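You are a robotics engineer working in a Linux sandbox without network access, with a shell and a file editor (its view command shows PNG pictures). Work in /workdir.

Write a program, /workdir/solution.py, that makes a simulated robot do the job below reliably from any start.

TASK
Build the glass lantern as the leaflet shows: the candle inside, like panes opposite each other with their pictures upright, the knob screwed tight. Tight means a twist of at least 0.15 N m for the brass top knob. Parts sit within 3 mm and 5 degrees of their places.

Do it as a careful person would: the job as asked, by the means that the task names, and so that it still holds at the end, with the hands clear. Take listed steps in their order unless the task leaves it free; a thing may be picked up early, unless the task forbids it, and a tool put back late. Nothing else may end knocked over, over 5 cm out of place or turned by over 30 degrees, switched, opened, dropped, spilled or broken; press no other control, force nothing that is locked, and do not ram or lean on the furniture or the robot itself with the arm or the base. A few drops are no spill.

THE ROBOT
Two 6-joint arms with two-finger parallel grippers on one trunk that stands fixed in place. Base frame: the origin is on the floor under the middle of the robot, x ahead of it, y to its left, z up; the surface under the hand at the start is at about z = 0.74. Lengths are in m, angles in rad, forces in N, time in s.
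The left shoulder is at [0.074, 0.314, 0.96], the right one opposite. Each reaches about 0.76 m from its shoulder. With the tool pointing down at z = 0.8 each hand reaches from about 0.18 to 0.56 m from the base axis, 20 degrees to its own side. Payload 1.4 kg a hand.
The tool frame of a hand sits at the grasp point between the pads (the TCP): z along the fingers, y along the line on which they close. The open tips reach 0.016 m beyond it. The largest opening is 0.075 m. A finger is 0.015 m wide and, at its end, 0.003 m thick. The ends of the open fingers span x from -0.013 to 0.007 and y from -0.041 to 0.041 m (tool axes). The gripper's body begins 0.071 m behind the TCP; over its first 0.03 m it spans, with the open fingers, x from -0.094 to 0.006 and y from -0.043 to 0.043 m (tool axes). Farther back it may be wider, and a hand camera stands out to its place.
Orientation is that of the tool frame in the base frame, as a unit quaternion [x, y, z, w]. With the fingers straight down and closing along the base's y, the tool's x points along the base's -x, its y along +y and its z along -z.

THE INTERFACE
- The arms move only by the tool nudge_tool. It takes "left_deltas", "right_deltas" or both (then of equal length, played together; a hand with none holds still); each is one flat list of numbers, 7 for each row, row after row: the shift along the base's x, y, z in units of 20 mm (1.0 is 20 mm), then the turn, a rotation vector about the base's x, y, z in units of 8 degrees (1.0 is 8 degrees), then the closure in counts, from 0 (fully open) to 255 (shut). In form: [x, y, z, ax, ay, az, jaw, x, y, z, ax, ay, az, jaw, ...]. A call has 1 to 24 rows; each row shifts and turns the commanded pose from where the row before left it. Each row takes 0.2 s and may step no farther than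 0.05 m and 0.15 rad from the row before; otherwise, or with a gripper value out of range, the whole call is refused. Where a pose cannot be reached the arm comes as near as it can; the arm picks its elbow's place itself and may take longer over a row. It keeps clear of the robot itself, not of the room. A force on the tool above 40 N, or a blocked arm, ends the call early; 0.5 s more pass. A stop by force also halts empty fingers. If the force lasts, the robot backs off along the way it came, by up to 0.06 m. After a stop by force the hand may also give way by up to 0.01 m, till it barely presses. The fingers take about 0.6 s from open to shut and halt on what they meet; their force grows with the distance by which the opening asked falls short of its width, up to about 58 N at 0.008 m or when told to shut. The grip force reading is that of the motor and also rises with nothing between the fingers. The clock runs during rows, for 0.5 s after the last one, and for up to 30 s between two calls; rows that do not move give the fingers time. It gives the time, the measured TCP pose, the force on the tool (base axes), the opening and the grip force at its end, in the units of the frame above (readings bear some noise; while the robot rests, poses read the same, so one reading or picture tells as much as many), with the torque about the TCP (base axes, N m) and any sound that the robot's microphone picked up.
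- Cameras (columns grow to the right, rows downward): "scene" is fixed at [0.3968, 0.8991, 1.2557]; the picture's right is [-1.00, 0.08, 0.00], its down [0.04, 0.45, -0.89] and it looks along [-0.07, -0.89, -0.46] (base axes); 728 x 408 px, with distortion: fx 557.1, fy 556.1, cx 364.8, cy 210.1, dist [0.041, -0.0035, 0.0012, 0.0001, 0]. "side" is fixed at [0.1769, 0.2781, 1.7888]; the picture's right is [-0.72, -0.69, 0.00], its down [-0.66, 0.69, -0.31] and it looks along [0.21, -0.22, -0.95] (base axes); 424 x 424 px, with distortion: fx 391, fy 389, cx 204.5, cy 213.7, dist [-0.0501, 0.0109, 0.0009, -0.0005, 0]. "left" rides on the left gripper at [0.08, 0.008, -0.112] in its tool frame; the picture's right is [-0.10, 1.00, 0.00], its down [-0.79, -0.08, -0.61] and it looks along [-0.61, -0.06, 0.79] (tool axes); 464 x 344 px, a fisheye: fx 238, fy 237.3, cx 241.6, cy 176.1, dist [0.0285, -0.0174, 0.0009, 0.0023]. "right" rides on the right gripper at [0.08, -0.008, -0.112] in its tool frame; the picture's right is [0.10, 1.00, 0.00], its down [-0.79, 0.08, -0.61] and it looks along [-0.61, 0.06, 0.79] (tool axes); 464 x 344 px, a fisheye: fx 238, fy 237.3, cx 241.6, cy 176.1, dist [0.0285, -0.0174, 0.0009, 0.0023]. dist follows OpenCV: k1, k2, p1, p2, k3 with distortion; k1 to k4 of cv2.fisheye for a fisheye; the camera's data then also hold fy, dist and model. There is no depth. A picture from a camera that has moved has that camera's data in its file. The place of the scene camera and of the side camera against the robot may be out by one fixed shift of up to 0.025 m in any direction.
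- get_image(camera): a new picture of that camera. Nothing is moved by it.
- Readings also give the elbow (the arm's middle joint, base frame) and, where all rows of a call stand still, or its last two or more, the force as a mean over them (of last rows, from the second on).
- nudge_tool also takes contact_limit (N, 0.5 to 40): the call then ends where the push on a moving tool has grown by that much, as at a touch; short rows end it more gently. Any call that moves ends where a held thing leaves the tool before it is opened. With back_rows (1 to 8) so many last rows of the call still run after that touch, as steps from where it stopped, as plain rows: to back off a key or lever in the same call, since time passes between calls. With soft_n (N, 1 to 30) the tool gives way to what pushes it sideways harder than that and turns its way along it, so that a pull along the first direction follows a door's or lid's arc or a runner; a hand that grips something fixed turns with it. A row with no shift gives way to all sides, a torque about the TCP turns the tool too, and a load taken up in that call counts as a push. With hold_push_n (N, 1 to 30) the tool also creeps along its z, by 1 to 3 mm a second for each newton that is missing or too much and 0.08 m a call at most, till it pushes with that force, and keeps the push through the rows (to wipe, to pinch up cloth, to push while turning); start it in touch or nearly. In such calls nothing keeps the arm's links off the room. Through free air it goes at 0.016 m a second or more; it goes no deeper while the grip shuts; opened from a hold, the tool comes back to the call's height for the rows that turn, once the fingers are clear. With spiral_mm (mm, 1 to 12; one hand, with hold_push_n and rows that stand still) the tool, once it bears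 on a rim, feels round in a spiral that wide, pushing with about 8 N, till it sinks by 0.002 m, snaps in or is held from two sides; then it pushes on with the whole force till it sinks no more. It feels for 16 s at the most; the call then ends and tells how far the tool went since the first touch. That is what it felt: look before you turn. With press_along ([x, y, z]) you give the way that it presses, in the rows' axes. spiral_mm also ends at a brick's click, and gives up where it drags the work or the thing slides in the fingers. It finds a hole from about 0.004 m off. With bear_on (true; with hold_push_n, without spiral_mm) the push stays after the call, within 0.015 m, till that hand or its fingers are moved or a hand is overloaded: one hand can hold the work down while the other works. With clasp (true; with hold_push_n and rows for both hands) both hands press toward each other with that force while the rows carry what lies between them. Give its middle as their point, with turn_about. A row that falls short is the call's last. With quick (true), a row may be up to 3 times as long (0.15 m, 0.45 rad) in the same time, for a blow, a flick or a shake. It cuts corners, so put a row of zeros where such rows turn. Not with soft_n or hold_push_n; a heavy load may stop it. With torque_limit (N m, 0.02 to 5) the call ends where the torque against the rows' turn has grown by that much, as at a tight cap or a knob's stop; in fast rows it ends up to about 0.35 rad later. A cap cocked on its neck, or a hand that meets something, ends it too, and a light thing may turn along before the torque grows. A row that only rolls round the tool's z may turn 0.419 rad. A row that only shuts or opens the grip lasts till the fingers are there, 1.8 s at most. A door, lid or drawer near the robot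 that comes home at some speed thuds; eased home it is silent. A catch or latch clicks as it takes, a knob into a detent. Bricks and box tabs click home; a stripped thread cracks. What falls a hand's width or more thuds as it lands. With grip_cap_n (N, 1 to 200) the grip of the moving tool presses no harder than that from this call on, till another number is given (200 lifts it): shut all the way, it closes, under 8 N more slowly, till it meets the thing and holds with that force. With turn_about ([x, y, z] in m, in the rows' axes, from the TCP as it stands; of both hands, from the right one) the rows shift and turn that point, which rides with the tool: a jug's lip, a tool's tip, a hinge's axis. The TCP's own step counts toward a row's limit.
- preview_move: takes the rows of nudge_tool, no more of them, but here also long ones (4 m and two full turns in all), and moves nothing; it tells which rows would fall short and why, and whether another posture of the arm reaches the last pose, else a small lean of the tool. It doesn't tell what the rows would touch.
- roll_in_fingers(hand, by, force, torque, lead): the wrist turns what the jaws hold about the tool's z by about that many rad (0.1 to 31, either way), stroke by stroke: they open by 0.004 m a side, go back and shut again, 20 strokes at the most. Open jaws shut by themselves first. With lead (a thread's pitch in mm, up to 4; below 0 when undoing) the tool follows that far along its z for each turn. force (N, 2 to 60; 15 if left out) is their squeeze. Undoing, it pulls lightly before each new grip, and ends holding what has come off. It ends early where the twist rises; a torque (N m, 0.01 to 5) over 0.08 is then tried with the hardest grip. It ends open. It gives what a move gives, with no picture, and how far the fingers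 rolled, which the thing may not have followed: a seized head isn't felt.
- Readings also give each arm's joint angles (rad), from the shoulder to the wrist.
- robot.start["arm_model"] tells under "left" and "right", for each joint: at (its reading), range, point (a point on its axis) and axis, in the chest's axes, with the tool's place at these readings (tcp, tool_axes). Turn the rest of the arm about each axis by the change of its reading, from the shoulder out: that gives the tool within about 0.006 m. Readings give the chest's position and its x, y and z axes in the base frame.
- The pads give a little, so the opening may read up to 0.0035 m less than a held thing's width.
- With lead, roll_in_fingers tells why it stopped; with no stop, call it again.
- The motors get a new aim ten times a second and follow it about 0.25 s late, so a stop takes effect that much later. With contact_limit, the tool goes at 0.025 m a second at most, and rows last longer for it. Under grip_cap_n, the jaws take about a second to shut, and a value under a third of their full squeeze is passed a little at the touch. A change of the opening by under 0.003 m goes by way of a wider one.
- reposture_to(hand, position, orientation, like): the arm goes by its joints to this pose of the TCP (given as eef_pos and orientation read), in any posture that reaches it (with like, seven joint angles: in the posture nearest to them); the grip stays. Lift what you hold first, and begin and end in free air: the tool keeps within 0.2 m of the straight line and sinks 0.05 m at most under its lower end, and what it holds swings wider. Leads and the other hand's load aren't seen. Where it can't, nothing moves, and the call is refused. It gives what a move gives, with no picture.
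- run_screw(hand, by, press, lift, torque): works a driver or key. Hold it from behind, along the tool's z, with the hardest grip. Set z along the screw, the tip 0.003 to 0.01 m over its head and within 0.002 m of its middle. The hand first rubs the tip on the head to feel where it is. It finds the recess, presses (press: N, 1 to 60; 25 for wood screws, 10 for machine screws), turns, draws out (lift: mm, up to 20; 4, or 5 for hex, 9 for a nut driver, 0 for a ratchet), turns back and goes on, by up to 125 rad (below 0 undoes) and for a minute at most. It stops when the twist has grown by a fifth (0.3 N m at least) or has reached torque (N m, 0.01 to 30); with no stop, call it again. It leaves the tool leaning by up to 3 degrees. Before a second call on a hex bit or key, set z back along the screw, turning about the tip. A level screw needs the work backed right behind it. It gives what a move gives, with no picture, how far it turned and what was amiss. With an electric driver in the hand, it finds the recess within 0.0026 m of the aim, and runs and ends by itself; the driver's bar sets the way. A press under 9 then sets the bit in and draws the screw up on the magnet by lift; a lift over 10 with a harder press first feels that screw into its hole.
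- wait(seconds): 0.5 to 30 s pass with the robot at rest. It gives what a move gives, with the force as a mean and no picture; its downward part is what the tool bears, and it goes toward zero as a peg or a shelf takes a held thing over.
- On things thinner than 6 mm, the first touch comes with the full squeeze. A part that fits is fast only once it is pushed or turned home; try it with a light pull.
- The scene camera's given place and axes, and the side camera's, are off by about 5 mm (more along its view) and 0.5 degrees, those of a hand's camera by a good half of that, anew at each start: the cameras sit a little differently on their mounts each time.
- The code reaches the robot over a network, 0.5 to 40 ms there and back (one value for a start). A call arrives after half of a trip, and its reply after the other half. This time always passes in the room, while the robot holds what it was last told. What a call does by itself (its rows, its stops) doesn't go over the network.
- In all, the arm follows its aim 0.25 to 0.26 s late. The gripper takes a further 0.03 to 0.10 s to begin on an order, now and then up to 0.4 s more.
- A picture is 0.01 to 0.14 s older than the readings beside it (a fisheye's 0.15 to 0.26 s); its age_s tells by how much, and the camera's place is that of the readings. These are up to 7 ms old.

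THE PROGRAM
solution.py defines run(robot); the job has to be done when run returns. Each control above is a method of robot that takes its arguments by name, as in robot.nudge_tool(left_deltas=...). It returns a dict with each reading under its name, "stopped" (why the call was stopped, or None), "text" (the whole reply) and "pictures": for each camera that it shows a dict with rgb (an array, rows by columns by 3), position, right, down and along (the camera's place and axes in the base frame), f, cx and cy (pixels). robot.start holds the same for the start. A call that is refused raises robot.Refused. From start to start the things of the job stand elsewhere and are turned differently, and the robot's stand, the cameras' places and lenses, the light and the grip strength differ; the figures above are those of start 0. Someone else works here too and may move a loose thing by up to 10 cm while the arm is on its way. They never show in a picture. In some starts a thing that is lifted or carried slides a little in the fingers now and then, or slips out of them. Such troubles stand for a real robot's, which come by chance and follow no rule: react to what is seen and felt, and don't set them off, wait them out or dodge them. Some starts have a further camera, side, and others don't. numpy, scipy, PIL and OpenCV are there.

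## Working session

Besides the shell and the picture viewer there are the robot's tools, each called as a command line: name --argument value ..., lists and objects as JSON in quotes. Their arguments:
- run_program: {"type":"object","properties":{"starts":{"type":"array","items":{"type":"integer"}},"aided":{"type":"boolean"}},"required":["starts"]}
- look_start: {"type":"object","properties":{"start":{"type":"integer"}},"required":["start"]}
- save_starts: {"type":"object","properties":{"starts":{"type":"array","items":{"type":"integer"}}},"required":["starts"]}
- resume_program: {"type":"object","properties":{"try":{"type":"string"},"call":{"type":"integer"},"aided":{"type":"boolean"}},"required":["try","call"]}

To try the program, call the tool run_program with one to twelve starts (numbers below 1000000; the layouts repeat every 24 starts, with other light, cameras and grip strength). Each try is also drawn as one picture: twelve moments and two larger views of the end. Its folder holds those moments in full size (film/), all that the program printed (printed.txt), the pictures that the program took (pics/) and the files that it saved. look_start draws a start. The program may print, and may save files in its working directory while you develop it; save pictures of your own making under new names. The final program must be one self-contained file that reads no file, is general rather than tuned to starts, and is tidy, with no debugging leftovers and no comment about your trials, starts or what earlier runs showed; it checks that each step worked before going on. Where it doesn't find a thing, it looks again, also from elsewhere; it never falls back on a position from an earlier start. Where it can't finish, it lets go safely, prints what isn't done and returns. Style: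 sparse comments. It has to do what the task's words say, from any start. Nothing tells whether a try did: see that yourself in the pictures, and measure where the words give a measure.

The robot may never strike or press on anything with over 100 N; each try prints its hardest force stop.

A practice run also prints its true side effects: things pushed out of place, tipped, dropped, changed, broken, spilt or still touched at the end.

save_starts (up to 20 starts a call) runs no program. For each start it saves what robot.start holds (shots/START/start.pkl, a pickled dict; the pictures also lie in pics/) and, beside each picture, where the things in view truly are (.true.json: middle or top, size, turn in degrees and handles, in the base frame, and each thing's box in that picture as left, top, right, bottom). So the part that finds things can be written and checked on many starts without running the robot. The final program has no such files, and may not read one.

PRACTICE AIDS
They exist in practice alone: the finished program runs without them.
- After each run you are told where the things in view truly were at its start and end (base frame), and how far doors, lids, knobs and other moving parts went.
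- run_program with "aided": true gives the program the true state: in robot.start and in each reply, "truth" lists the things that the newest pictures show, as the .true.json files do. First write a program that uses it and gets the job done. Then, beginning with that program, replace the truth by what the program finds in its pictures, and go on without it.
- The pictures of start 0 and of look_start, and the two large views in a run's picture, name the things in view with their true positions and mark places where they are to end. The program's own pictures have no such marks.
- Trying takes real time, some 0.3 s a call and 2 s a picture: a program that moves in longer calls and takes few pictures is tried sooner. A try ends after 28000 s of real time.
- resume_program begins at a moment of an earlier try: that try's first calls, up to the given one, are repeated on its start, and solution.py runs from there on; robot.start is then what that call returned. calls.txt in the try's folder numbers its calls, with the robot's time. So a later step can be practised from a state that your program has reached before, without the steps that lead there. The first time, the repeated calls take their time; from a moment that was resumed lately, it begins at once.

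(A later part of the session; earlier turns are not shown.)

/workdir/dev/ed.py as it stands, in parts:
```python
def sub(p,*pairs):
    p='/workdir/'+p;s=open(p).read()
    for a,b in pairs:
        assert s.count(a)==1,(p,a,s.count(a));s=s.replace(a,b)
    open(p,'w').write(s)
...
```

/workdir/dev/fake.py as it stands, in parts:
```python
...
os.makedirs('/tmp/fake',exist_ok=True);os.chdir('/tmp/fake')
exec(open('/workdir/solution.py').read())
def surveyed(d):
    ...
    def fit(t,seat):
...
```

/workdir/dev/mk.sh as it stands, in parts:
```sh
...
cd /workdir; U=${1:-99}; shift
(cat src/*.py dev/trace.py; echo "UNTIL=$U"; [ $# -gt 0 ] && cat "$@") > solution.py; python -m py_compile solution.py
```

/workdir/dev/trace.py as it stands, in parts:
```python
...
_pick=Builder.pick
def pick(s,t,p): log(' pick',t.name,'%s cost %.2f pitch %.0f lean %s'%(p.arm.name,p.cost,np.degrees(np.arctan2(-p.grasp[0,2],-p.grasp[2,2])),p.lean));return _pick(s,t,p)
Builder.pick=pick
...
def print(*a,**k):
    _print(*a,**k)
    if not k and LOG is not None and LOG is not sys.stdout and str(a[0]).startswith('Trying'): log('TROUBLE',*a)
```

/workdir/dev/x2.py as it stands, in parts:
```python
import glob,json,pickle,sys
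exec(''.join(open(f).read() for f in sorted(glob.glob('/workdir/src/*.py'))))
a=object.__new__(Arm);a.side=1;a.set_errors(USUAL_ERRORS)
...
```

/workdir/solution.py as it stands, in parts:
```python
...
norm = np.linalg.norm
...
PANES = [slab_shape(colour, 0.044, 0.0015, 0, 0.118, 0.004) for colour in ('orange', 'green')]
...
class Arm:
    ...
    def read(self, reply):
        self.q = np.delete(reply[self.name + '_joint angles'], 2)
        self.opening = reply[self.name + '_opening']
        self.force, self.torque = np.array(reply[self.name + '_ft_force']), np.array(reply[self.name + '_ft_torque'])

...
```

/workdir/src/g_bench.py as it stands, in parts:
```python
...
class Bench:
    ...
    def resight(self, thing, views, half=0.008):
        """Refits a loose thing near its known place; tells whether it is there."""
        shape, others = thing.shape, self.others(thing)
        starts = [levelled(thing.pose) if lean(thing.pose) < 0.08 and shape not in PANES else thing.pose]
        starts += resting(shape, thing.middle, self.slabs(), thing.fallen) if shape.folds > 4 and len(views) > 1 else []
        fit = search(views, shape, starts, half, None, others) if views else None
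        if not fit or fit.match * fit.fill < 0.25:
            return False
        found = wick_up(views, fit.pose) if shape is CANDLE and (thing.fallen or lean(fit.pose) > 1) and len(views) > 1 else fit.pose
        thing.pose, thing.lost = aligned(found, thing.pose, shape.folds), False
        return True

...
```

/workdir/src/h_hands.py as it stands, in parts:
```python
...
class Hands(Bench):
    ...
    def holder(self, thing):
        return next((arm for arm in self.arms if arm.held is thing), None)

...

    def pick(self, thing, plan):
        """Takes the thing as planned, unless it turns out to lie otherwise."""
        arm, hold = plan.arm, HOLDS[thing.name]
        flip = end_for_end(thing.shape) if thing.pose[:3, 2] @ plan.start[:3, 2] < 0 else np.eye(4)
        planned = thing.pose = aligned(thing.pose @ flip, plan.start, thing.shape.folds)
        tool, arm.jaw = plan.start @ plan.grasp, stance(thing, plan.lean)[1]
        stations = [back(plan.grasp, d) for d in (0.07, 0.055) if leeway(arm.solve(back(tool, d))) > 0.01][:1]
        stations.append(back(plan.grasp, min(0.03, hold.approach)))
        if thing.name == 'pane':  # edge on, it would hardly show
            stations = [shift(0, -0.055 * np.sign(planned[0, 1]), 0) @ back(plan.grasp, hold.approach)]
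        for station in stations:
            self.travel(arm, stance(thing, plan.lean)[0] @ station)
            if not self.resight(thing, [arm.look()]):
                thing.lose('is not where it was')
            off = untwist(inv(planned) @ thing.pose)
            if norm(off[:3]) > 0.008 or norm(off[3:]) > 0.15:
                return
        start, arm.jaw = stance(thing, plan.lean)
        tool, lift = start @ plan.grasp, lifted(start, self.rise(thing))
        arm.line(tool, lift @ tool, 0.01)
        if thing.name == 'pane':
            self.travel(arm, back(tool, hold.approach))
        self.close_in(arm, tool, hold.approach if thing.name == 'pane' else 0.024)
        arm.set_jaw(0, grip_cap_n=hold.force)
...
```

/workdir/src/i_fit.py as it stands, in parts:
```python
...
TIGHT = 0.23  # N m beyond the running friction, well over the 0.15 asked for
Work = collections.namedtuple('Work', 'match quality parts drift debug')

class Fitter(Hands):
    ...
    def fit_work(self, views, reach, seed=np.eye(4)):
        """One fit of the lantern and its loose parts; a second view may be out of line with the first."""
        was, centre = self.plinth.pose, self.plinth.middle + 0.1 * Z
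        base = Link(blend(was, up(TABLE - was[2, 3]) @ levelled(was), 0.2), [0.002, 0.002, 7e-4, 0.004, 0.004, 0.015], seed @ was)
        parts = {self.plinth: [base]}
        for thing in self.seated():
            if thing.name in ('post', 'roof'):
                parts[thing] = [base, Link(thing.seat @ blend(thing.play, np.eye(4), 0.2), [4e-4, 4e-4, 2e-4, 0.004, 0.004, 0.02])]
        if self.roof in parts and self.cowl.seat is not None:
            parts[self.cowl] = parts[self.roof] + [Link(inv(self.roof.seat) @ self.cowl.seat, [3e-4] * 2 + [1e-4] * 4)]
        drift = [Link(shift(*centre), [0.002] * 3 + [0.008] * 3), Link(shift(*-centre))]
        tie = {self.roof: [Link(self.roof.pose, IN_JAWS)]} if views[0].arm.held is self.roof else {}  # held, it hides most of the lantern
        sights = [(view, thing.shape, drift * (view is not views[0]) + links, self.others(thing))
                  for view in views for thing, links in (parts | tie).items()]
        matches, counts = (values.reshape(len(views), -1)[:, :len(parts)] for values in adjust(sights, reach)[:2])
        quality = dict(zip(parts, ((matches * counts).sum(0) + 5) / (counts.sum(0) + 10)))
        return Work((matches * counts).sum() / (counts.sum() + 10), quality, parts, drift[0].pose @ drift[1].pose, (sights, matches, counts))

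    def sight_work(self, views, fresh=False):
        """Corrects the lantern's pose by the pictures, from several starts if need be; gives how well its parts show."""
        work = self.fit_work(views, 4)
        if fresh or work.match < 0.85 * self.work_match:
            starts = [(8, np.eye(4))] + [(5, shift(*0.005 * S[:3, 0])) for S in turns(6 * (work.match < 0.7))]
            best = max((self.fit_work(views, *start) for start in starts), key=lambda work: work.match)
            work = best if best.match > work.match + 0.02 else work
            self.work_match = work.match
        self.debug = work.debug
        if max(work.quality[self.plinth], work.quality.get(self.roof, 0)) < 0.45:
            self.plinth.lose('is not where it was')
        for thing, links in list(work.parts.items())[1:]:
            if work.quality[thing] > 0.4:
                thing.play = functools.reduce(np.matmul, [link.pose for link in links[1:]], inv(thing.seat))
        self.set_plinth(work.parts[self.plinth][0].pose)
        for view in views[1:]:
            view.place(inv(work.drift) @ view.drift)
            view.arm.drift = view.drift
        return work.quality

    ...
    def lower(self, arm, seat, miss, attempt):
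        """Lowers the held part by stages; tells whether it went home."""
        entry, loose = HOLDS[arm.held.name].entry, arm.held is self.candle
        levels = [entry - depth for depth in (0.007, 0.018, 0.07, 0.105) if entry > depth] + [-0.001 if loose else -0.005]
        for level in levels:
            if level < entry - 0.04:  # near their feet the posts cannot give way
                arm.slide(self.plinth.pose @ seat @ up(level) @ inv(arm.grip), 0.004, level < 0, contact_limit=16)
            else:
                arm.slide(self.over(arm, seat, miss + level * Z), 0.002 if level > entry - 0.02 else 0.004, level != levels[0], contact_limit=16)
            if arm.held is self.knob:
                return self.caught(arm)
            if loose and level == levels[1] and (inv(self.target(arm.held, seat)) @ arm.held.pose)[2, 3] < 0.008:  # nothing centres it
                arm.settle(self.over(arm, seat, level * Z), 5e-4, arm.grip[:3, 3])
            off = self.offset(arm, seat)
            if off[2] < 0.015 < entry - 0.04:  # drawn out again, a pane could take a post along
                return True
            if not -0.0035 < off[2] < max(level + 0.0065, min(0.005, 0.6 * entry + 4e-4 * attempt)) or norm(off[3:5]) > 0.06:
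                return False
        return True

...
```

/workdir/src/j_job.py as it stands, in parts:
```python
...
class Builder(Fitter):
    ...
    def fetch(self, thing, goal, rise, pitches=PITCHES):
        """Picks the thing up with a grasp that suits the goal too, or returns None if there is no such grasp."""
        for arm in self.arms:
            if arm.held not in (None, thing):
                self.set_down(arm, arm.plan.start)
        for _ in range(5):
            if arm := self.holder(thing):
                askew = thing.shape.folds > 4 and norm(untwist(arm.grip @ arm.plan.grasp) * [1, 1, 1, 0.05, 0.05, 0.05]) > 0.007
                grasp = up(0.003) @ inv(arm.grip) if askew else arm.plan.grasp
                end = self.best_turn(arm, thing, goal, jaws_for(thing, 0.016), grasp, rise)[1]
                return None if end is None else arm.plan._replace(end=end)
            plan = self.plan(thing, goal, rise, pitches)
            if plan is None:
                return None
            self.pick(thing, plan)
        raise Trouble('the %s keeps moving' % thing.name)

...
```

```bash
cd /workdir; cp -r src dev/src_046; python - <<'E'
exec(open('/workdir/dev/ed.py').read())
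sub('src/g_bench.py',("        if not fit or fit.match * fit.fill < 0.25:\n","        if not fit or fit.match * max(fit.fill, 0.35 * (shape in PANES)) < 0.25:  # glare can wash out a pane's colour\n"))
sub('src/h_hands.py',("def pick(self, thing, plan):\n        \"\"\"Takes the thing as planned, unless it turns out to lie otherwise.\"\"\"","def pick(self, thing, plan, tolerance):\n        \"\"\"Takes the thing as planned, unless it turns out to lie farther off than the tolerance.\"\"\""),
 ("if norm(off[:3]) > 0.008 or norm(off[3:]) > 0.15:","if norm(off[:3]) > tolerance or norm(off[3:]) > 0.15:"))
sub('src/j_job.py',("        for _ in range(5):\n            if arm := self.holder(thing):","        for k in range(5):\n            if arm := self.holder(thing):"),("self.pick(thing, plan)","self.pick(thing, plan, 0.008 + 0.002 * k)"))
sub('src/i_fit.py',("if entry > depth] + [-0.001 if loose else -0.005]","if entry > depth] + ([-0.001, -0.004] if loose else [-0.005])"),
 ("""            if not -0.0035 < off[2] < max(level + 0.0065, min(0.005, 0.6 * entry + 4e-4 * attempt)) or norm(off[3:5]) > 0.06:
                return False
""","""            if not -0.0035 < off[2] < max(level + 0.0065, 0.005 + 3e-4 * attempt) or norm(off[3:5]) > 0.06:
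                return False
            if loose and level < 0 and off[2] < 0.0018:
                break
"""))
sub('dev/trace.py',("def pick(s,t,p): log","def pick(s,t,p,*a): log"),("return _pick(s,t,p)","return _pick(s,t,p,*a)"))
E
cat > dev/final.py <<'E'
import glob
s=''.join(open(f).read() for f in sorted(glob.glob('/workdir/src/*.py')))
for a,b in [("        self.debug = work.debug\n",""),("'match quality parts drift debug'","'match quality parts drift'"),("drift[0].pose @ drift[1].pose, (sights, matches, counts))","drift[0].pose @ drift[1].pose)")]:
    assert s.count(a)==1,a
    s=s.replace(a,b)
open('/workdir/solution.py','w').write(s)
E
python dev/final.py; python -m py_compile solution.py; python -m pyflakes solution.py 2>&1 | head; grep -n "debug\|open(\|truth\|print(" solution.py; wc solution.py; awk 'length>150' solution.py | wc -l; OMP_NUM_THREADS=1 python -c "import solution; print(solution.run)"; cat dev/fake.py | head -40
```

```text
python3.13: No module named pyflakes
1989:                print('Trying again: %s.' % trouble)
2000:                print('The %s hand is not clear: %s.' % (arm.name, trouble))
2007:    print('Not done: %s.' % undone if undone else 'The lantern is built and its knob is tight.')
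  2007  13702 107336 solution.py
5
<function run at 0x7f33eb45e200>
# offline planning check from saved survey states: python dev/fake.py RUN_DIR...
import sys,pickle,os,numpy as np
os.makedirs('/tmp/fake',exist_ok=True);os.chdir('/tmp/fake')
exec(open('/workdir/solution.py').read())
def surveyed(d):
    global R,LOG,B
    LOG=open('/dev/null','w')
    if d.isdigit():
        f=f'/workdir/dev/sv_{d}';os.makedirs(f,exist_ok=True)
        if not os.path.exists(f+'/state1.pkl'):
            L=pickle.load(open(glob.glob(f'/workdir/runs/00[67]_start{d}/log.pkl')[0],'rb'));P=[];last=None
            for n,k,r in L:
                if n=='get_image': P.append((last,r))
                else: last=r
            class F:
                start=L[0][2];Refused=Exception
                def get_image(s,camera): l,r=P.pop(0);B.left.read(l);B.right.read(l);return r
            R=Rec(F());B=Builder(R);B.travel=lambda *a:None;B.inspect=lambda t:True;B.survey();del B.travel,B.inspect;Pk(open(f+'/state1.pkl','wb')).dump(B)
        d=f
    R=Rec(type('F',(),dict(start={},Refused=KeyError))());B=restore(d+'/state1.pkl',R);patch(B)
    for a in B.arms: a.q=a.aim=a.solve(spot(a,*PARKED))
    exec(os.environ.get('X',''),globals())
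    return B
def dry(B):
    o=[]
    def pick(t,p): o.append('%s:%s%.0f%s/%.1f'%(t.name[:4],p.arm.name[0],np.degrees(np.arctan2(-p.grasp[0,2],-p.grasp[2,2]))+.01,'' if not p.lean else 'L%d'%p.lean,p.cost));B.cur=t;a=p.arm;a.held,a.plan,a.grip=t,p,inv(p.grasp)
    def sd(arm,g): arm.held=None;B.cur.pose=g;o.append('->%.2f,%.2f'%tuple(g[:2,3])+(',%.0f'%(np.degrees(heading(g))%90))*(B.cur is B.plinth))
    def fit(t,seat):
        try: p=B.bring(t,seat)
        except Trouble as e: o.append('!!'+str(e));p=None
        if p and t.name in WATCHED:
            a=p.arm;a.held,a.grip,q0=t,inv(p.grasp),a.q;t.pose=up(HOLDS[t.name].entry+HOVER)@p.end;a.q=a.solve(t.pose@p.grasp);got=[]
            def tr(arm,T,alone=True): s=apply(inv(t.pose),(T@arm.mount)[:3,3]);got.append('w%.0f/%.0f'%(np.degrees(np.arctan2(abs(s[0]),abs(s[1]))),100*norm(s[:2])))
            B.travel=tr
            try: B.watch(a,aligned(seat,inv(B.plinth.pose)@p.end,t.shape.folds))
            except Trouble as e: got.append('!!nowatch')
            o.extend(got);a.held,a.q=None,q0
        if p: p.arm.held=None
        t.seat=seat;t.pose=B.plinth.pose@seat;t.done=True
        if t is B.knob and p:
```

run_program --starts '[144,145,146,147,148,149,150,151,152,153,154,155]' --aided false

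```text
start 144: the program ran to its end; ended at 1336 s after 776 calls; force stops 0; side effects: none; picture: runs/047_start144/film.png
truly, at the start (base frame, m): lantern plinth middle [0.543, 0.082, 0.753], turned 158.0 degrees; grooved post middle [0.347, 0.305, 0.818], turned -93.0 degrees; grooved post middle [0.411, 0.302, 0.818], turned -93.0 degrees; grooved post middle [0.475, 0.299, 0.818], turned -93.0 degrees; grooved post middle [0.539, 0.296, 0.818], turned -93.0 degrees; sand dollar pane middle [0.42, 0.422, 0.805], turned -93.0 degrees; starfish pane middle [0.356, 0.425, 0.805], turned -93.0 degrees; starfish pane middle [0.483, 0.419, 0.805], turned -93.0 degrees; sand dollar pane middle [0.547, 0.416, 0.805], turned -93.0 degrees; brass candle cup middle [0.399, 0.103, 0.752], turned 119.0 degrees; stub candle middle [0.553, -0.298, 0.77], turned -100.0 degrees; lantern roof middle [0.515, -0.147, 0.781], turned 126.0 degrees; copper cowl middle [0.484, -0.372, 0.755], turned 166.0 degrees; brass top knob middle [0.393, -0.071, 0.754], turned 88.0 degrees; pane board middle [0.447, 0.38, 0.749], turned -93.0 degrees; roof board middle [0.448, -0.23, 0.746], turned -90.0 degrees
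truly, at the end (base frame, m): lantern plinth middle [0.356, 0.103, 0.753], turned -150.0 degrees; grooved post middle [0.375, 0.171, 0.826], turned -150.0 degrees; grooved post middle [0.288, 0.121, 0.826], turned -150.0 degrees; grooved post middle [0.338, 0.034, 0.826], turned -151.0 degrees; grooved post middle [0.425, 0.084, 0.826], turned -150.0 degrees; sand dollar pane middle [0.332, 0.146, 0.825], turned -151.0 degrees; starfish pane middle [0.4, 0.127, 0.825], turned 119.0 degrees; starfish pane middle [0.313, 0.078, 0.825], turned 119.0 degrees; sand dollar pane middle [0.381, 0.059, 0.825], turned -151.0 degrees; brass candle cup middle [0.356, 0.102, 0.766], turned 119.0 degrees; stub candle middle [0.358, 0.103, 0.776], turned -56.0 degrees; lantern roof middle [0.356, 0.103, 0.915], turned 120.0 degrees; copper cowl middle [0.356, 0.102, 0.926], turned -61.0 degrees; brass top knob middle [0.356, 0.103, 0.948], turned 63.0 degrees; pane board middle [0.446, 0.38, 0.749], turned -93.0 degrees; roof board middle [0.448, -0.23, 0.746], turned -90.0 degrees
The lantern is built and its knob is tight.

start 145: the program ran to its end; ended at 1316 s after 795 calls; force stops 0; side effects: none; picture: runs/047_start145/film.png
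truly, at the start (base frame, m): lantern plinth middle [0.411, 0.021, 0.753], turned -126.0 degrees; grooved post middle [0.402, 0.19, 0.818], turned -90.0 degrees; grooved post middle [0.466, 0.19, 0.818], turned -90.0 degrees; grooved post middle [0.53, 0.19, 0.818], turned -90.0 degrees; grooved post middle [0.594, 0.19, 0.818], turned -90.0 degrees; sand dollar pane middle [0.469, 0.31, 0.805], turned -90.0 degrees; starfish pane middle [0.405, 0.31, 0.805], turned -90.0 degrees; starfish pane middle [0.533, 0.31, 0.805], turned -90.0 degrees; sand dollar pane middle [0.597, 0.31, 0.805], turned -90.0 degrees; brass candle cup middle [0.396, -0.154, 0.752], turned -81.0 degrees; stub candle middle [0.453, -0.471, 0.764], turned 82.0 degrees; lantern roof middle [0.575, -0.237, 0.781], turned 145.0 degrees; copper cowl middle [0.337, -0.392, 0.754], turned 110.0 degrees; brass top knob middle [0.354, -0.269, 0.754], turned 114.0 degrees; pane board middle [0.498, 0.27, 0.749], turned -90.0 degrees; roof board middle [0.498, -0.33, 0.746], turned -90.0 degrees
truly, at the end (base frame, m): lantern plinth middle [0.354, 0.06, 0.753], turned 180.0 degrees; grooved post middle [0.305, 0.111, 0.826], turned -91.0 degrees; grooved post middle [0.304, 0.011, 0.826], turned -91.0 degrees; grooved post middle [0.404, 0.009, 0.826], turned -90.0 degrees; grooved post middle [0.405, 0.109, 0.826], turned -91.0 degrees; sand dollar pane middle [0.404, 0.059, 0.825], turned 89.0 degrees; starfish pane middle [0.355, 0.11, 0.825], turned 179.0 degrees; starfish pane middle [0.353, 0.01, 0.825], turned 179.0 degrees; sand dollar pane middle [0.304, 0.061, 0.825], turned 89.0 degrees; brass candle cup middle [0.354, 0.06, 0.766], turned -51.0 degrees; stub candle middle [0.354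, 0.061, 0.776], turned -143.0 degrees; lantern roof middle [0.354, 0.06, 0.915], turned -91.0 degrees; copper cowl middle [0.354, 0.061, 0.926], turned -100.0 degrees; brass top knob middle [0.354, 0.06, 0.948], turned -166.0 degrees; roof board middle [0.498, -0.33, 0.746], turned -90.0 degrees; pane board middle [0.494, 0.27, 0.749], turned -90.0 degrees
The lantern is built and its knob is tight.

start 146: the program ran to its end; ended at 1280 s after 731 calls; force stops 0; side effects: none; picture: runs/047_start146/film.png
truly, at the start (base frame, m): lantern plinth middle [0.487, 0.12, 0.753], turned 119.0 degrees; grooved post middle [0.399, 0.28, 0.818], turned -87.0 degrees; grooved post middle [0.463, 0.283, 0.818], turned -87.0 degrees; grooved post middle [0.527, 0.285, 0.818], turned -87.0 degrees; grooved post middle [0.591, 0.288, 0.818], turned -87.0 degrees; sand dollar pane middle [0.461, 0.403, 0.805], turned -87.0 degrees; starfish pane middle [0.397, 0.4, 0.805], turned -87.0 degrees; starfish pane middle [0.525, 0.405, 0.805], turned -87.0 degrees; sand dollar pane middle [0.589, 0.408, 0.805], turned -87.0 degrees; brass candle cup middle [0.351, -0.047, 0.752], turned -145.0 degrees; stub candle middle [0.367, -0.277, 0.77], turned -86.0 degrees; lantern roof middle [0.548, -0.19, 0.781], turned -90.0 degrees; copper cowl middle [0.545, -0.41, 0.748], turned 121.0 degrees; brass top knob middle [0.532, -0.064, 0.754], turned 147.0 degrees; roof board middle [0.498, -0.23, 0.746], turned -90.0 degrees; pane board middle [0.492, 0.364, 0.749], turned -87.0 degrees
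truly, at the end (base frame, m): lantern plinth middle [0.369, 0.105, 0.753], turned 105.0 degrees; grooved post middle [0.405, 0.166, 0.826], turned -75.0 degrees; grooved post middle [0.308, 0.141, 0.826], turned -165.0 degrees; grooved post middle [0.333, 0.044, 0.826], turned 104.0 degrees; grooved post middle [0.43, 0.069, 0.826], turned -166.0 degrees; sand dollar pane middle [0.357, 0.153, 0.825], turned -166.0 degrees; starfish pane middle [0.418, 0.117, 0.825], turned 104.0 degrees; starfish pane middle [0.321, 0.093, 0.825], turned 104.0 degrees; sand dollar pane middle [0.381, 0.056, 0.825], turned -166.0 degrees; brass candle cup middle [0.37, 0.105, 0.766], turned -131.0 degrees; stub candle middle [0.369, 0.105, 0.776], turned 64.0 degrees; lantern roof middle [0.369, 0.105, 0.915], turned -76.0 degrees; copper cowl middle [0.369, 0.106, 0.926], turned -165.0 degrees; brass top knob middle [0.369, 0.105, 0.948], turned 108.0 degrees; pane board middle [0.491, 0.364, 0.749], turned -87.0 degrees; roof board middle [0.498, -0.23, 0.746], turned -90.0 degrees
The lantern is built and its knob is tight.

start 147: the program ran to its end; ended at 1310 s after 746 calls; force stops 0; side effects: none; picture: runs/047_start147/film.png
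truly, at the start (base frame, m): lantern plinth middle [0.365, 0.042, 0.753], turned -20.0 degrees; grooved post middle [0.352, 0.24, 0.818], turned -90.0 degrees; grooved post middle [0.416, 0.24, 0.818], turned -90.0 degrees; grooved post middle [0.48, 0.24, 0.818], turned -90.0 degrees; grooved post middle [0.544, 0.24, 0.818], turned -90.0 degrees; sand dollar pane middle [0.419, 0.36, 0.805], turned -90.0 degrees; starfish pane middle [0.355, 0.36, 0.805], turned -90.0 degrees; starfish pane middle [0.483, 0.36, 0.805], turned -90.0 degrees; sand dollar pane middle [0.547, 0.36, 0.805], turned -90.0 degrees; brass candle cup middle [0.364, -0.354, 0.764], turned 54.0 degrees; stub candle middle [0.54, -0.083, 0.758], turned -46.0 degrees; lantern roof middle [0.565, -0.201, 0.781], turned 95.0 degrees; copper cowl middle [0.356, -0.098, 0.748], turned -69.0 degrees; brass top knob middle [0.646, -0.287, 0.754], turned 133.0 degrees; roof board middle [0.448, -0.28, 0.746], turned -90.0 degrees; pane board middle [0.448, 0.32, 0.749], turned -90.0 degrees
truly, at the end (base frame, m): lantern plinth middle [0.326, 0.089, 0.753], turned 15.0 degrees; grooved post middle [0.265, 0.125, 0.826], turned -166.0 degrees; grooved post middle [0.29, 0.028, 0.826], turned -166.0 degrees; grooved post middle [0.387, 0.054, 0.826], turned -76.0 degrees; grooved post middle [0.362, 0.15, 0.826], turned -75.0 degrees; sand dollar pane middle [0.314, 0.138, 0.825], turned -166.0 degrees; starfish pane middle [0.374, 0.101, 0.825], turned 104.0 degrees; starfish pane middle [0.277, 0.077, 0.825], turned 104.0 degrees; sand dollar pane middle [0.338, 0.041, 0.825], turned -166.0 degrees; brass candle cup middle [0.326, 0.089, 0.766], turned 132.0 degrees; stub candle middle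 [0.326, 0.089, 0.776], turned 73.0 degrees; lantern roof middle [0.326, 0.089, 0.915], turned 104.0 degrees; copper cowl middle [0.326, 0.089, 0.926], turned 20.0 degrees; brass top knob middle [0.326, 0.089, 0.948], turned -53.0 degrees; pane board middle [0.448, 0.32, 0.749], turned -90.0 degrees; roof board middle [0.448, -0.28, 0.746], turned -90.0 degrees
truly, parts that move: brown carton back bottom flap turns from 90 (shut) to 0 (open) degrees: 0 at the start, 0 to 0 on the way, 0 at the end
Trying again: the knob is not where it was.
The lantern is built and its knob is tight.

start 148: the program ran to its end; ended at 1400 s after 779 calls; force stops 0; side effects: none; picture: runs/047_start148/film.png
truly, at the start (base frame, m): lantern plinth middle [0.438, 0.148, 0.753], turned 141.0 degrees; grooved post middle [0.3, 0.36, 0.818], turned -88.0 degrees; grooved post middle [0.364, 0.362, 0.818], turned -88.0 degrees; grooved post middle [0.428, 0.364, 0.818], turned -88.0 degrees; grooved post middle [0.492, 0.367, 0.818], turned -88.0 degrees; sand dollar pane middle [0.363, 0.482, 0.805], turned -88.0 degrees; starfish pane middle [0.299, 0.48, 0.805], turned -88.0 degrees; starfish pane middle [0.427, 0.484, 0.805], turned -88.0 degrees; sand dollar pane middle [0.491, 0.487, 0.805], turned -88.0 degrees; brass candle cup middle [0.266, 0.127, 0.752], turned -178.0 degrees; stub candle middle [0.318, -0.088, 0.77], turned -151.0 degrees; lantern roof middle [0.478, -0.055, 0.781], turned -144.0 degrees; copper cowl middle [0.407, -0.269, 0.76], turned 87.0 degrees; brass top knob middle [0.376, -0.201, 0.766], turned -43.0 degrees; roof board middle [0.398, -0.18, 0.746], turned -90.0 degrees; pane board middle [0.393, 0.443, 0.749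], turned -88.0 degrees
truly, at the end (base frame, m): lantern plinth middle [0.293, 0.149, 0.753], turned 120.0 degrees; grooved post middle [0.312, 0.217, 0.826], turned -150.0 degrees; grooved post middle [0.225, 0.168, 0.826], turned -151.0 degrees; grooved post middle [0.275, 0.081, 0.826], turned -151.0 degrees; grooved post middle [0.362, 0.13, 0.826], turned -151.0 degrees; sand dollar pane middle [0.269, 0.193, 0.825], turned -151.0 degrees; starfish pane middle [0.337, 0.173, 0.825], turned 119.0 degrees; starfish pane middle [0.25, 0.125, 0.825], turned 119.0 degrees; sand dollar pane middle [0.318, 0.105, 0.825], turned -151.0 degrees; brass candle cup middle [0.294, 0.149, 0.766], turned -162.0 degrees; stub candle middle [0.294, 0.149, 0.776], turned 164.0 degrees; lantern roof middle [0.293, 0.149, 0.915], turned -151.0 degrees; copper cowl middle [0.293, 0.15, 0.926], turned 146.0 degrees; brass top knob middle [0.293, 0.149, 0.948], turned -11.0 degrees; pane board middle [0.393, 0.443, 0.749], turned -88.0 degrees; roof board middle [0.398, -0.18, 0.746], turned -90.0 degrees
Trying again: the cowl does not sit in its place.
Trying again: the knob slipped out of the fingers.
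Trying again: the left arm was stopped on its way.
The lantern is built and its knob is tight.

start 149: the program ran to its end; ended at 1614 s after 890 calls; force stops 0; side effects: lantern knob on the floor; picture: runs/047_start149/film.png
truly, at the start (base frame, m): lantern plinth middle [0.422, 0.068, 0.753], turned -126.0 degrees; grooved post middle [0.402, 0.34, 0.818], turned -90.0 degrees; grooved post middle [0.466, 0.34, 0.818], turned -90.0 degrees; grooved post middle [0.53, 0.34, 0.818], turned -90.0 degrees; grooved post middle [0.594, 0.34, 0.818], turned -90.0 degrees; sand dollar pane middle [0.469, 0.46, 0.805], turned -90.0 degrees; starfish pane middle [0.405, 0.46, 0.805], turned -90.0 degrees; starfish pane middle [0.533, 0.46, 0.805], turned -90.0 degrees; sand dollar pane middle [0.597, 0.46, 0.805], turned -90.0 degrees; brass candle cup middle [0.643, 0.046, 0.752], turned 13.0 degrees; stub candle middle [0.578, -0.017, 0.76], turned 6.0 degrees; lantern roof middle [0.546, -0.175, 0.781], turned 91.0 degrees; copper cowl middle [0.385, -0.271, 0.76], turned 45.0 degrees; brass top knob middle [0.458, -0.321, 0.754], turned -80.0 degrees; pane board middle [0.498, 0.42, 0.749], turned -90.0 degrees; roof board middle [0.498, -0.18, 0.746], turned -90.0 degrees
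truly, at the end (base frame, m): lantern plinth middle [0.37, 0.09, 0.753], turned -165.0 degrees; grooved post middle [0.405, 0.151, 0.826], turned -76.0 degrees; grooved post middle [0.308, 0.125, 0.826], turned -165.0 degrees; grooved post middle [0.334, 0.029, 0.826], turned -74.0 degrees; grooved post middle [0.431, 0.054, 0.826], turned -166.0 degrees; sand dollar pane middle [0.358, 0.139, 0.825], turned -165.0 degrees; starfish pane middle [0.418, 0.102, 0.825], turned 105.0 degrees; starfish pane middle [0.322, 0.077, 0.825], turned 105.0 degrees; sand dollar pane middle [0.383, 0.042, 0.825], turned -165.0 degrees; brass candle cup middle [0.37, 0.089, 0.766], turned -2.0 degrees; stub candle middle [0.369, 0.089, 0.776], turned -162.0 degrees; lantern roof middle [0.37, 0.09, 0.915], turned 105.0 degrees; copper cowl middle [0.371, 0.09, 0.926], turned 90.0 degrees; brass top knob middle [0.415, -0.298, 0.014], turned -179.0 degrees; pane board middle [0.498, 0.42, 0.749], turned -90.0 degrees
Trying again: the knob slipped out of the fingers.
Trying again: the knob cannot be found.
Trying again: the knob cannot be found.
Trying again: the knob cannot be found.
Not done: the knob and all steps after it, as the knob cannot be found.

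start 150: the program ran to its end; ended at 1439 s after 826 calls; force stops 0; side effects: none; picture: runs/047_start150/film.png
truly, at the start (base frame, m): lantern plinth middle [0.564, 0.089, 0.753], turned -39.0 degrees; grooved post middle [0.404, 0.303, 0.818], turned -85.0 degrees; grooved post middle [0.468, 0.308, 0.818], turned -85.0 degrees; grooved post middle [0.532, 0.313, 0.818], turned -85.0 degrees; grooved post middle [0.596, 0.318, 0.818], turned -85.0 degrees; sand dollar pane middle [0.462, 0.427, 0.805], turned -85.0 degrees; starfish pane middle [0.398, 0.422, 0.805], turned -85.0 degrees; starfish pane middle [0.526, 0.432, 0.805], turned -85.0 degrees; sand dollar pane middle [0.589, 0.438, 0.805], turned -85.0 degrees; brass candle cup middle [0.36, 0.078, 0.752], turned 52.0 degrees; stub candle middle [0.469, -0.083, 0.758], turned 159.0 degrees; lantern roof middle [0.434, -0.309, 0.781], turned -169.0 degrees; copper cowl middle [0.586, -0.365, 0.756], turned 31.0 degrees; brass top knob middle [0.662, -0.28, 0.754], turned -158.0 degrees; roof board middle [0.498, -0.23, 0.746], turned -90.0 degrees; pane board middle [0.494, 0.39, 0.749], turned -85.0 degrees
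truly, at the end (base frame, m): lantern plinth middle [0.371, 0.088, 0.753], turned 15.0 degrees; grooved post middle [0.407, 0.149, 0.826], turned -75.0 degrees; grooved post middle [0.31, 0.124, 0.826], turned -166.0 degrees; grooved post middle [0.335, 0.028, 0.826], turned -165.0 degrees; grooved post middle [0.432, 0.053, 0.826], turned -166.0 degrees; sand dollar pane middle [0.359, 0.137, 0.825], turned -166.0 degrees; starfish pane middle [0.42, 0.1, 0.825], turned 104.0 degrees; starfish pane middle [0.322, 0.077, 0.825], turned 104.0 degrees; sand dollar pane middle [0.383, 0.04, 0.825], turned -166.0 degrees; brass candle cup middle [0.37, 0.089, 0.766], turned 66.0 degrees; stub candle middle [0.37, 0.089, 0.776], turned 84.0 degrees; lantern roof middle [0.371, 0.088, 0.915], turned -166.0 degrees; copper cowl middle [0.371, 0.088, 0.926], turned 166.0 degrees; brass top knob middle [0.371, 0.088, 0.948], turned 134.0 degrees; pane board middle [0.486, 0.389, 0.749], turned -86.0 degrees; roof board middle [0.498, -0.23, 0.746], turned -90.0 degrees
The lantern is built and its knob is tight.

start 151: the program ran to its end; ended at 1255 s after 721 calls; force stops 0; side effects: none; picture: runs/047_start151/film.png
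truly, at the start (base frame, m): lantern plinth middle [0.539, -0.015, 0.753], turned -84.0 degrees; grooved post middle [0.347, 0.142, 0.818], turned -92.0 degrees; grooved post middle [0.411, 0.141, 0.818], turned -92.0 degrees; grooved post middle [0.475, 0.139, 0.818], turned -92.0 degrees; grooved post middle [0.539, 0.137, 0.818], turned -92.0 degrees; sand dollar pane middle [0.418, 0.261, 0.805], turned -92.0 degrees; starfish pane middle [0.354, 0.262, 0.805], turned -92.0 degrees; starfish pane middle [0.482, 0.259, 0.805], turned -92.0 degrees; sand dollar pane middle [0.546, 0.257, 0.805], turned -92.0 degrees; brass candle cup middle [0.28, -0.202, 0.752], turned -9.0 degrees; stub candle middle [0.45, -0.462, 0.77], turned 20.0 degrees; lantern roof middle [0.511, -0.301, 0.781], turned -151.0 degrees; copper cowl middle [0.337, -0.475, 0.76], turned 0.0 degrees; brass top knob middle [0.575, -0.519, 0.754], turned 113.0 degrees; pane board middle [0.446, 0.22, 0.749], turned -92.0 degrees; roof board middle [0.461, -0.376, 0.746], turned -93.0 degrees
truly, at the end (base frame, m): lantern plinth middle [0.336, -0.03, 0.753], turned -90.0 degrees; grooved post middle [0.287, 0.02, 0.826], turned -90.0 degrees; grooved post middle [0.286, -0.08, 0.826], turned 180.0 degrees; grooved post middle [0.386, -0.08, 0.826], turned 180.0 degrees; grooved post middle [0.387, 0.02, 0.826], turned -90.0 degrees; sand dollar pane middle [0.386, -0.031, 0.825], turned -91.0 degrees; starfish pane middle [0.337, 0.02, 0.825], turned -1.0 degrees; starfish pane middle [0.336, -0.08, 0.825], turned -1.0 degrees; sand dollar pane middle [0.287, -0.029, 0.825], turned -91.0 degrees; brass candle cup middle [0.336, -0.03, 0.766], turned 4.0 degrees; stub candle middle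 [0.336, -0.029, 0.776], turned 95.0 degrees; lantern roof middle [0.336, -0.03, 0.915], turned 180.0 degrees; copper cowl middle [0.336, -0.029, 0.926], turned 120.0 degrees; brass top knob middle [0.336, -0.03, 0.948], turned -48.0 degrees; roof board middle [0.461, -0.376, 0.746], turned -93.0 degrees; pane board middle [0.445, 0.22, 0.749], turned -92.0 degrees
The lantern is built and its knob is tight.

start 152: the program ran to its end; ended at 1187 s after 700 calls; force stops 0; side effects: none; picture: runs/047_start152/film.png
truly, at the start (base frame, m): lantern plinth middle [0.409, 0.143, 0.753], turned 132.0 degrees; grooved post middle [0.304, 0.343, 0.818], turned -86.0 degrees; grooved post middle [0.368, 0.347, 0.818], turned -86.0 degrees; grooved post middle [0.432, 0.351, 0.818], turned -86.0 degrees; grooved post middle [0.496, 0.356, 0.818], turned -86.0 degrees; sand dollar pane middle [0.363, 0.467, 0.805], turned -86.0 degrees; starfish pane middle [0.299, 0.463, 0.805], turned -86.0 degrees; starfish pane middle [0.427, 0.471, 0.805], turned -86.0 degrees; sand dollar pane middle [0.491, 0.476, 0.805], turned -86.0 degrees; brass candle cup middle [0.233, 0.22, 0.752], turned 40.0 degrees; stub candle middle [0.236, 0.051, 0.758], turned 133.0 degrees; lantern roof middle [0.502, -0.039, 0.778], turned -93.0 degrees; copper cowl middle [0.486, -0.286, 0.76], turned 166.0 degrees; brass top knob middle [0.232, -0.14, 0.754], turned -41.0 degrees; roof board middle [0.404, -0.18, 0.746], turned -90.0 degrees; pane board middle [0.395, 0.429, 0.749], turned -86.0 degrees
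truly, at the end (base frame, m): lantern plinth middle [0.353, 0.105, 0.753], turned 119.0 degrees; grooved post middle [0.373, 0.173, 0.826], turned -151.0 degrees; grooved post middle [0.285, 0.125, 0.826], turned -151.0 degrees; grooved post middle [0.334, 0.037, 0.826], turned -151.0 degrees; grooved post middle [0.421, 0.086, 0.826], turned -62.0 degrees; sand dollar pane middle [0.33, 0.149, 0.825], turned -152.0 degrees; starfish pane middle [0.398, 0.129, 0.825], turned 119.0 degrees; starfish pane middle [0.309, 0.081, 0.825], turned 118.0 degrees; sand dollar pane middle [0.377, 0.061, 0.825], turned -152.0 degrees; brass candle cup middle [0.353, 0.105, 0.766], turned 30.0 degrees; stub candle middle [0.354, 0.105, 0.776], turned 148.0 degrees; lantern roof middle [0.353, 0.105, 0.915], turned -61.0 degrees; copper cowl middle [0.353, 0.106, 0.926], turned -136.0 degrees; brass top knob middle [0.353, 0.105, 0.948], turned -36.0 degrees; pane board middle [0.394, 0.429, 0.749], turned -86.0 degrees; roof board middle [0.404, -0.18, 0.746], turned -90.0 degrees
The lantern is built and its knob is tight.

start 153: the program ran to its end; ended at 1336 s after 749 calls; force stops 0; side effects: none; picture: runs/047_start153/film.png
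truly, at the start (base frame, m): lantern plinth middle [0.475, 0.098, 0.753], turned 157.0 degrees; grooved post middle [0.302, 0.34, 0.818], turned -90.0 degrees; grooved post middle [0.366, 0.34, 0.818], turned -90.0 degrees; grooved post middle [0.43, 0.34, 0.818], turned -90.0 degrees; grooved post middle [0.494, 0.34, 0.818], turned -90.0 degrees; sand dollar pane middle [0.369, 0.46, 0.805], turned -90.0 degrees; starfish pane middle [0.305, 0.46, 0.805], turned -90.0 degrees; starfish pane middle [0.433, 0.46, 0.805], turned -90.0 degrees; sand dollar pane middle [0.497, 0.46, 0.805], turned -90.0 degrees; brass candle cup middle [0.288, -0.007, 0.752], turned -176.0 degrees; stub candle middle [0.23, -0.124, 0.758], turned 94.0 degrees; lantern roof middle [0.448, -0.14, 0.781], turned -90.0 degrees; copper cowl middle [0.544, -0.288, 0.757], turned 79.0 degrees; brass top knob middle [0.562, -0.194, 0.754], turned 12.0 degrees; roof board middle [0.398, -0.18, 0.746], turned -90.0 degrees; pane board middle [0.398, 0.42, 0.749], turned -90.0 degrees
truly, at the end (base frame, m): lantern plinth middle [0.37, 0.09, 0.753], turned 120.0 degrees; grooved post middle [0.389, 0.158, 0.826], turned 120.0 degrees; grooved post middle [0.302, 0.109, 0.826], turned 119.0 degrees; grooved post middle [0.351, 0.022, 0.826], turned 119.0 degrees; grooved post middle [0.438, 0.071, 0.826], turned -151.0 degrees; sand dollar pane middle [0.346, 0.134, 0.825], turned -151.0 degrees; starfish pane middle [0.414, 0.114, 0.825], turned 119.0 degrees; starfish pane middle [0.326, 0.066, 0.825], turned 119.0 degrees; sand dollar pane middle [0.394, 0.046, 0.825], turned -151.0 degrees; brass candle cup middle [0.37, 0.091, 0.766], turned -161.0 degrees; stub candle middle [0.371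, 0.09, 0.776], turned 124.0 degrees; lantern roof middle [0.37, 0.09, 0.915], turned -61.0 degrees; copper cowl middle [0.37, 0.09, 0.926], turned 119.0 degrees; brass top knob middle [0.37, 0.09, 0.948], turned -176.0 degrees; pane board middle [0.396, 0.42, 0.749], turned -90.0 degrees; roof board middle [0.398, -0.18, 0.746], turned -90.0 degrees
Trying again: the cowl slipped out of the fingers.
Trying again: no free way for the right arm.
Trying again: no free way for the right arm.
Trying again: no free way for the right arm.
The lantern is built and its knob is tight.

start 154: the program ran to its end; ended at 1322 s after 767 calls; force stops 0; side effects: none; picture: runs/047_start154/film.png
truly, at the start (base frame, m): lantern plinth middle [0.493, 0.102, 0.753], turned 147.0 degrees; grooved post middle [0.352, 0.29, 0.818], turned -90.0 degrees; grooved post middle [0.416, 0.29, 0.818], turned -90.0 degrees; grooved post middle [0.48, 0.29, 0.818], turned -90.0 degrees; grooved post middle [0.544, 0.29, 0.818], turned -90.0 degrees; sand dollar pane middle [0.419, 0.41, 0.805], turned -90.0 degrees; starfish pane middle [0.355, 0.41, 0.805], turned -90.0 degrees; starfish pane middle [0.483, 0.41, 0.805], turned -90.0 degrees; sand dollar pane middle [0.547, 0.41, 0.805], turned -90.0 degrees; brass candle cup middle [0.471, -0.302, 0.764], turned -23.0 degrees; stub candle middle [0.334, -0.027, 0.758], turned -13.0 degrees; lantern roof middle [0.508, -0.097, 0.78], turned 73.0 degrees; copper cowl middle [0.386, -0.354, 0.759], turned -95.0 degrees; brass top knob middle [0.601, -0.284, 0.754], turned 67.0 degrees; roof board middle [0.448, -0.23, 0.746], turned -90.0 degrees; pane board middle [0.448, 0.37, 0.749], turned -90.0 degrees
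truly, at the end (base frame, m): lantern plinth middle [0.356, 0.12, 0.753], turned 120.0 degrees; grooved post middle [0.375, 0.188, 0.826], turned -151.0 degrees; grooved post middle [0.288, 0.139, 0.826], turned -151.0 degrees; grooved post middle [0.337, 0.052, 0.826], turned -150.0 degrees; grooved post middle [0.424, 0.101, 0.826], turned -151.0 degrees; sand dollar pane middle [0.332, 0.164, 0.825], turned -152.0 degrees; starfish pane middle [0.4, 0.144, 0.825], turned 119.0 degrees; starfish pane middle [0.312, 0.096, 0.825], turned 118.0 degrees; sand dollar pane middle [0.38, 0.076, 0.825], turned -151.0 degrees; brass candle cup middle [0.355, 0.12, 0.766], turned 127.0 degrees; stub candle middle [0.357, 0.119, 0.776], turned 17.0 degrees; lantern roof middle [0.356, 0.12, 0.915], turned 29.0 degrees; copper cowl middle [0.356, 0.12, 0.926], turned 56.0 degrees; brass top knob middle [0.356, 0.12, 0.948], turned 85.0 degrees; pane board middle [0.448, 0.37, 0.749], turned -90.0 degrees; roof board middle [0.448, -0.23, 0.746], turned -90.0 degrees
The lantern is built and its knob is tight.

start 155: the program ran to its end; ended at 1344 s after 755 calls; force stops 0; side effects: none; picture: runs/047_start155/film.png
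truly, at the start (base frame, m): lantern plinth middle [0.351, 0.065, 0.753], turned -20.0 degrees; grooved post middle [0.355, 0.259, 0.818], turned -86.0 degrees; grooved post middle [0.419, 0.263, 0.818], turned -86.0 degrees; grooved post middle [0.483, 0.268, 0.818], turned -86.0 degrees; grooved post middle [0.547, 0.272, 0.818], turned -86.0 degrees; sand dollar pane middle [0.414, 0.383, 0.805], turned -86.0 degrees; starfish pane middle [0.35, 0.379, 0.805], turned -86.0 degrees; starfish pane middle [0.478, 0.388, 0.805], turned -86.0 degrees; sand dollar pane middle [0.542, 0.392, 0.805], turned -86.0 degrees; brass candle cup middle [0.414, -0.123, 0.752], turned -64.0 degrees; stub candle middle [0.389, -0.42, 0.764], turned 164.0 degrees; lantern roof middle [0.371, -0.277, 0.781], turned -50.0 degrees; copper cowl middle [0.572, -0.23, 0.76], turned 178.0 degrees; brass top knob middle [0.577, -0.427, 0.754], turned 110.0 degrees; pane board middle [0.446, 0.345, 0.749], turned -86.0 degrees; roof board middle [0.448, -0.28, 0.746], turned -90.0 degrees
truly, at the end (base frame, m): lantern plinth middle [0.354, 0.104, 0.753], turned -60.0 degrees; grooved post middle [0.422, 0.085, 0.826], turned -151.0 degrees; grooved post middle [0.373, 0.172, 0.826], turned -151.0 degrees; grooved post middle [0.285, 0.123, 0.826], turned -151.0 degrees; grooved post middle [0.335, 0.036, 0.826], turned -151.0 degrees; sand dollar pane middle [0.33, 0.148, 0.825], turned -151.0 degrees; starfish pane middle [0.398, 0.128, 0.825], turned 119.0 degrees; starfish pane middle [0.31, 0.079, 0.825], turned 119.0 degrees; sand dollar pane middle [0.378, 0.06, 0.825], turned -151.0 degrees; brass candle cup middle [0.353, 0.103, 0.766], turned 56.0 degrees; stub candle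 middle [0.355, 0.103, 0.776], turned 45.0 degrees; lantern roof middle [0.354, 0.104, 0.915], turned -61.0 degrees; copper cowl middle [0.354, 0.104, 0.926], turned -137.0 degrees; brass top knob middle [0.354, 0.104, 0.948], turned -140.0 degrees; pane board middle [0.446, 0.345, 0.749], turned -86.0 degrees; roof board middle [0.448, -0.28, 0.746], turned -90.0 degrees
The lantern is built and its knob is tight.
```

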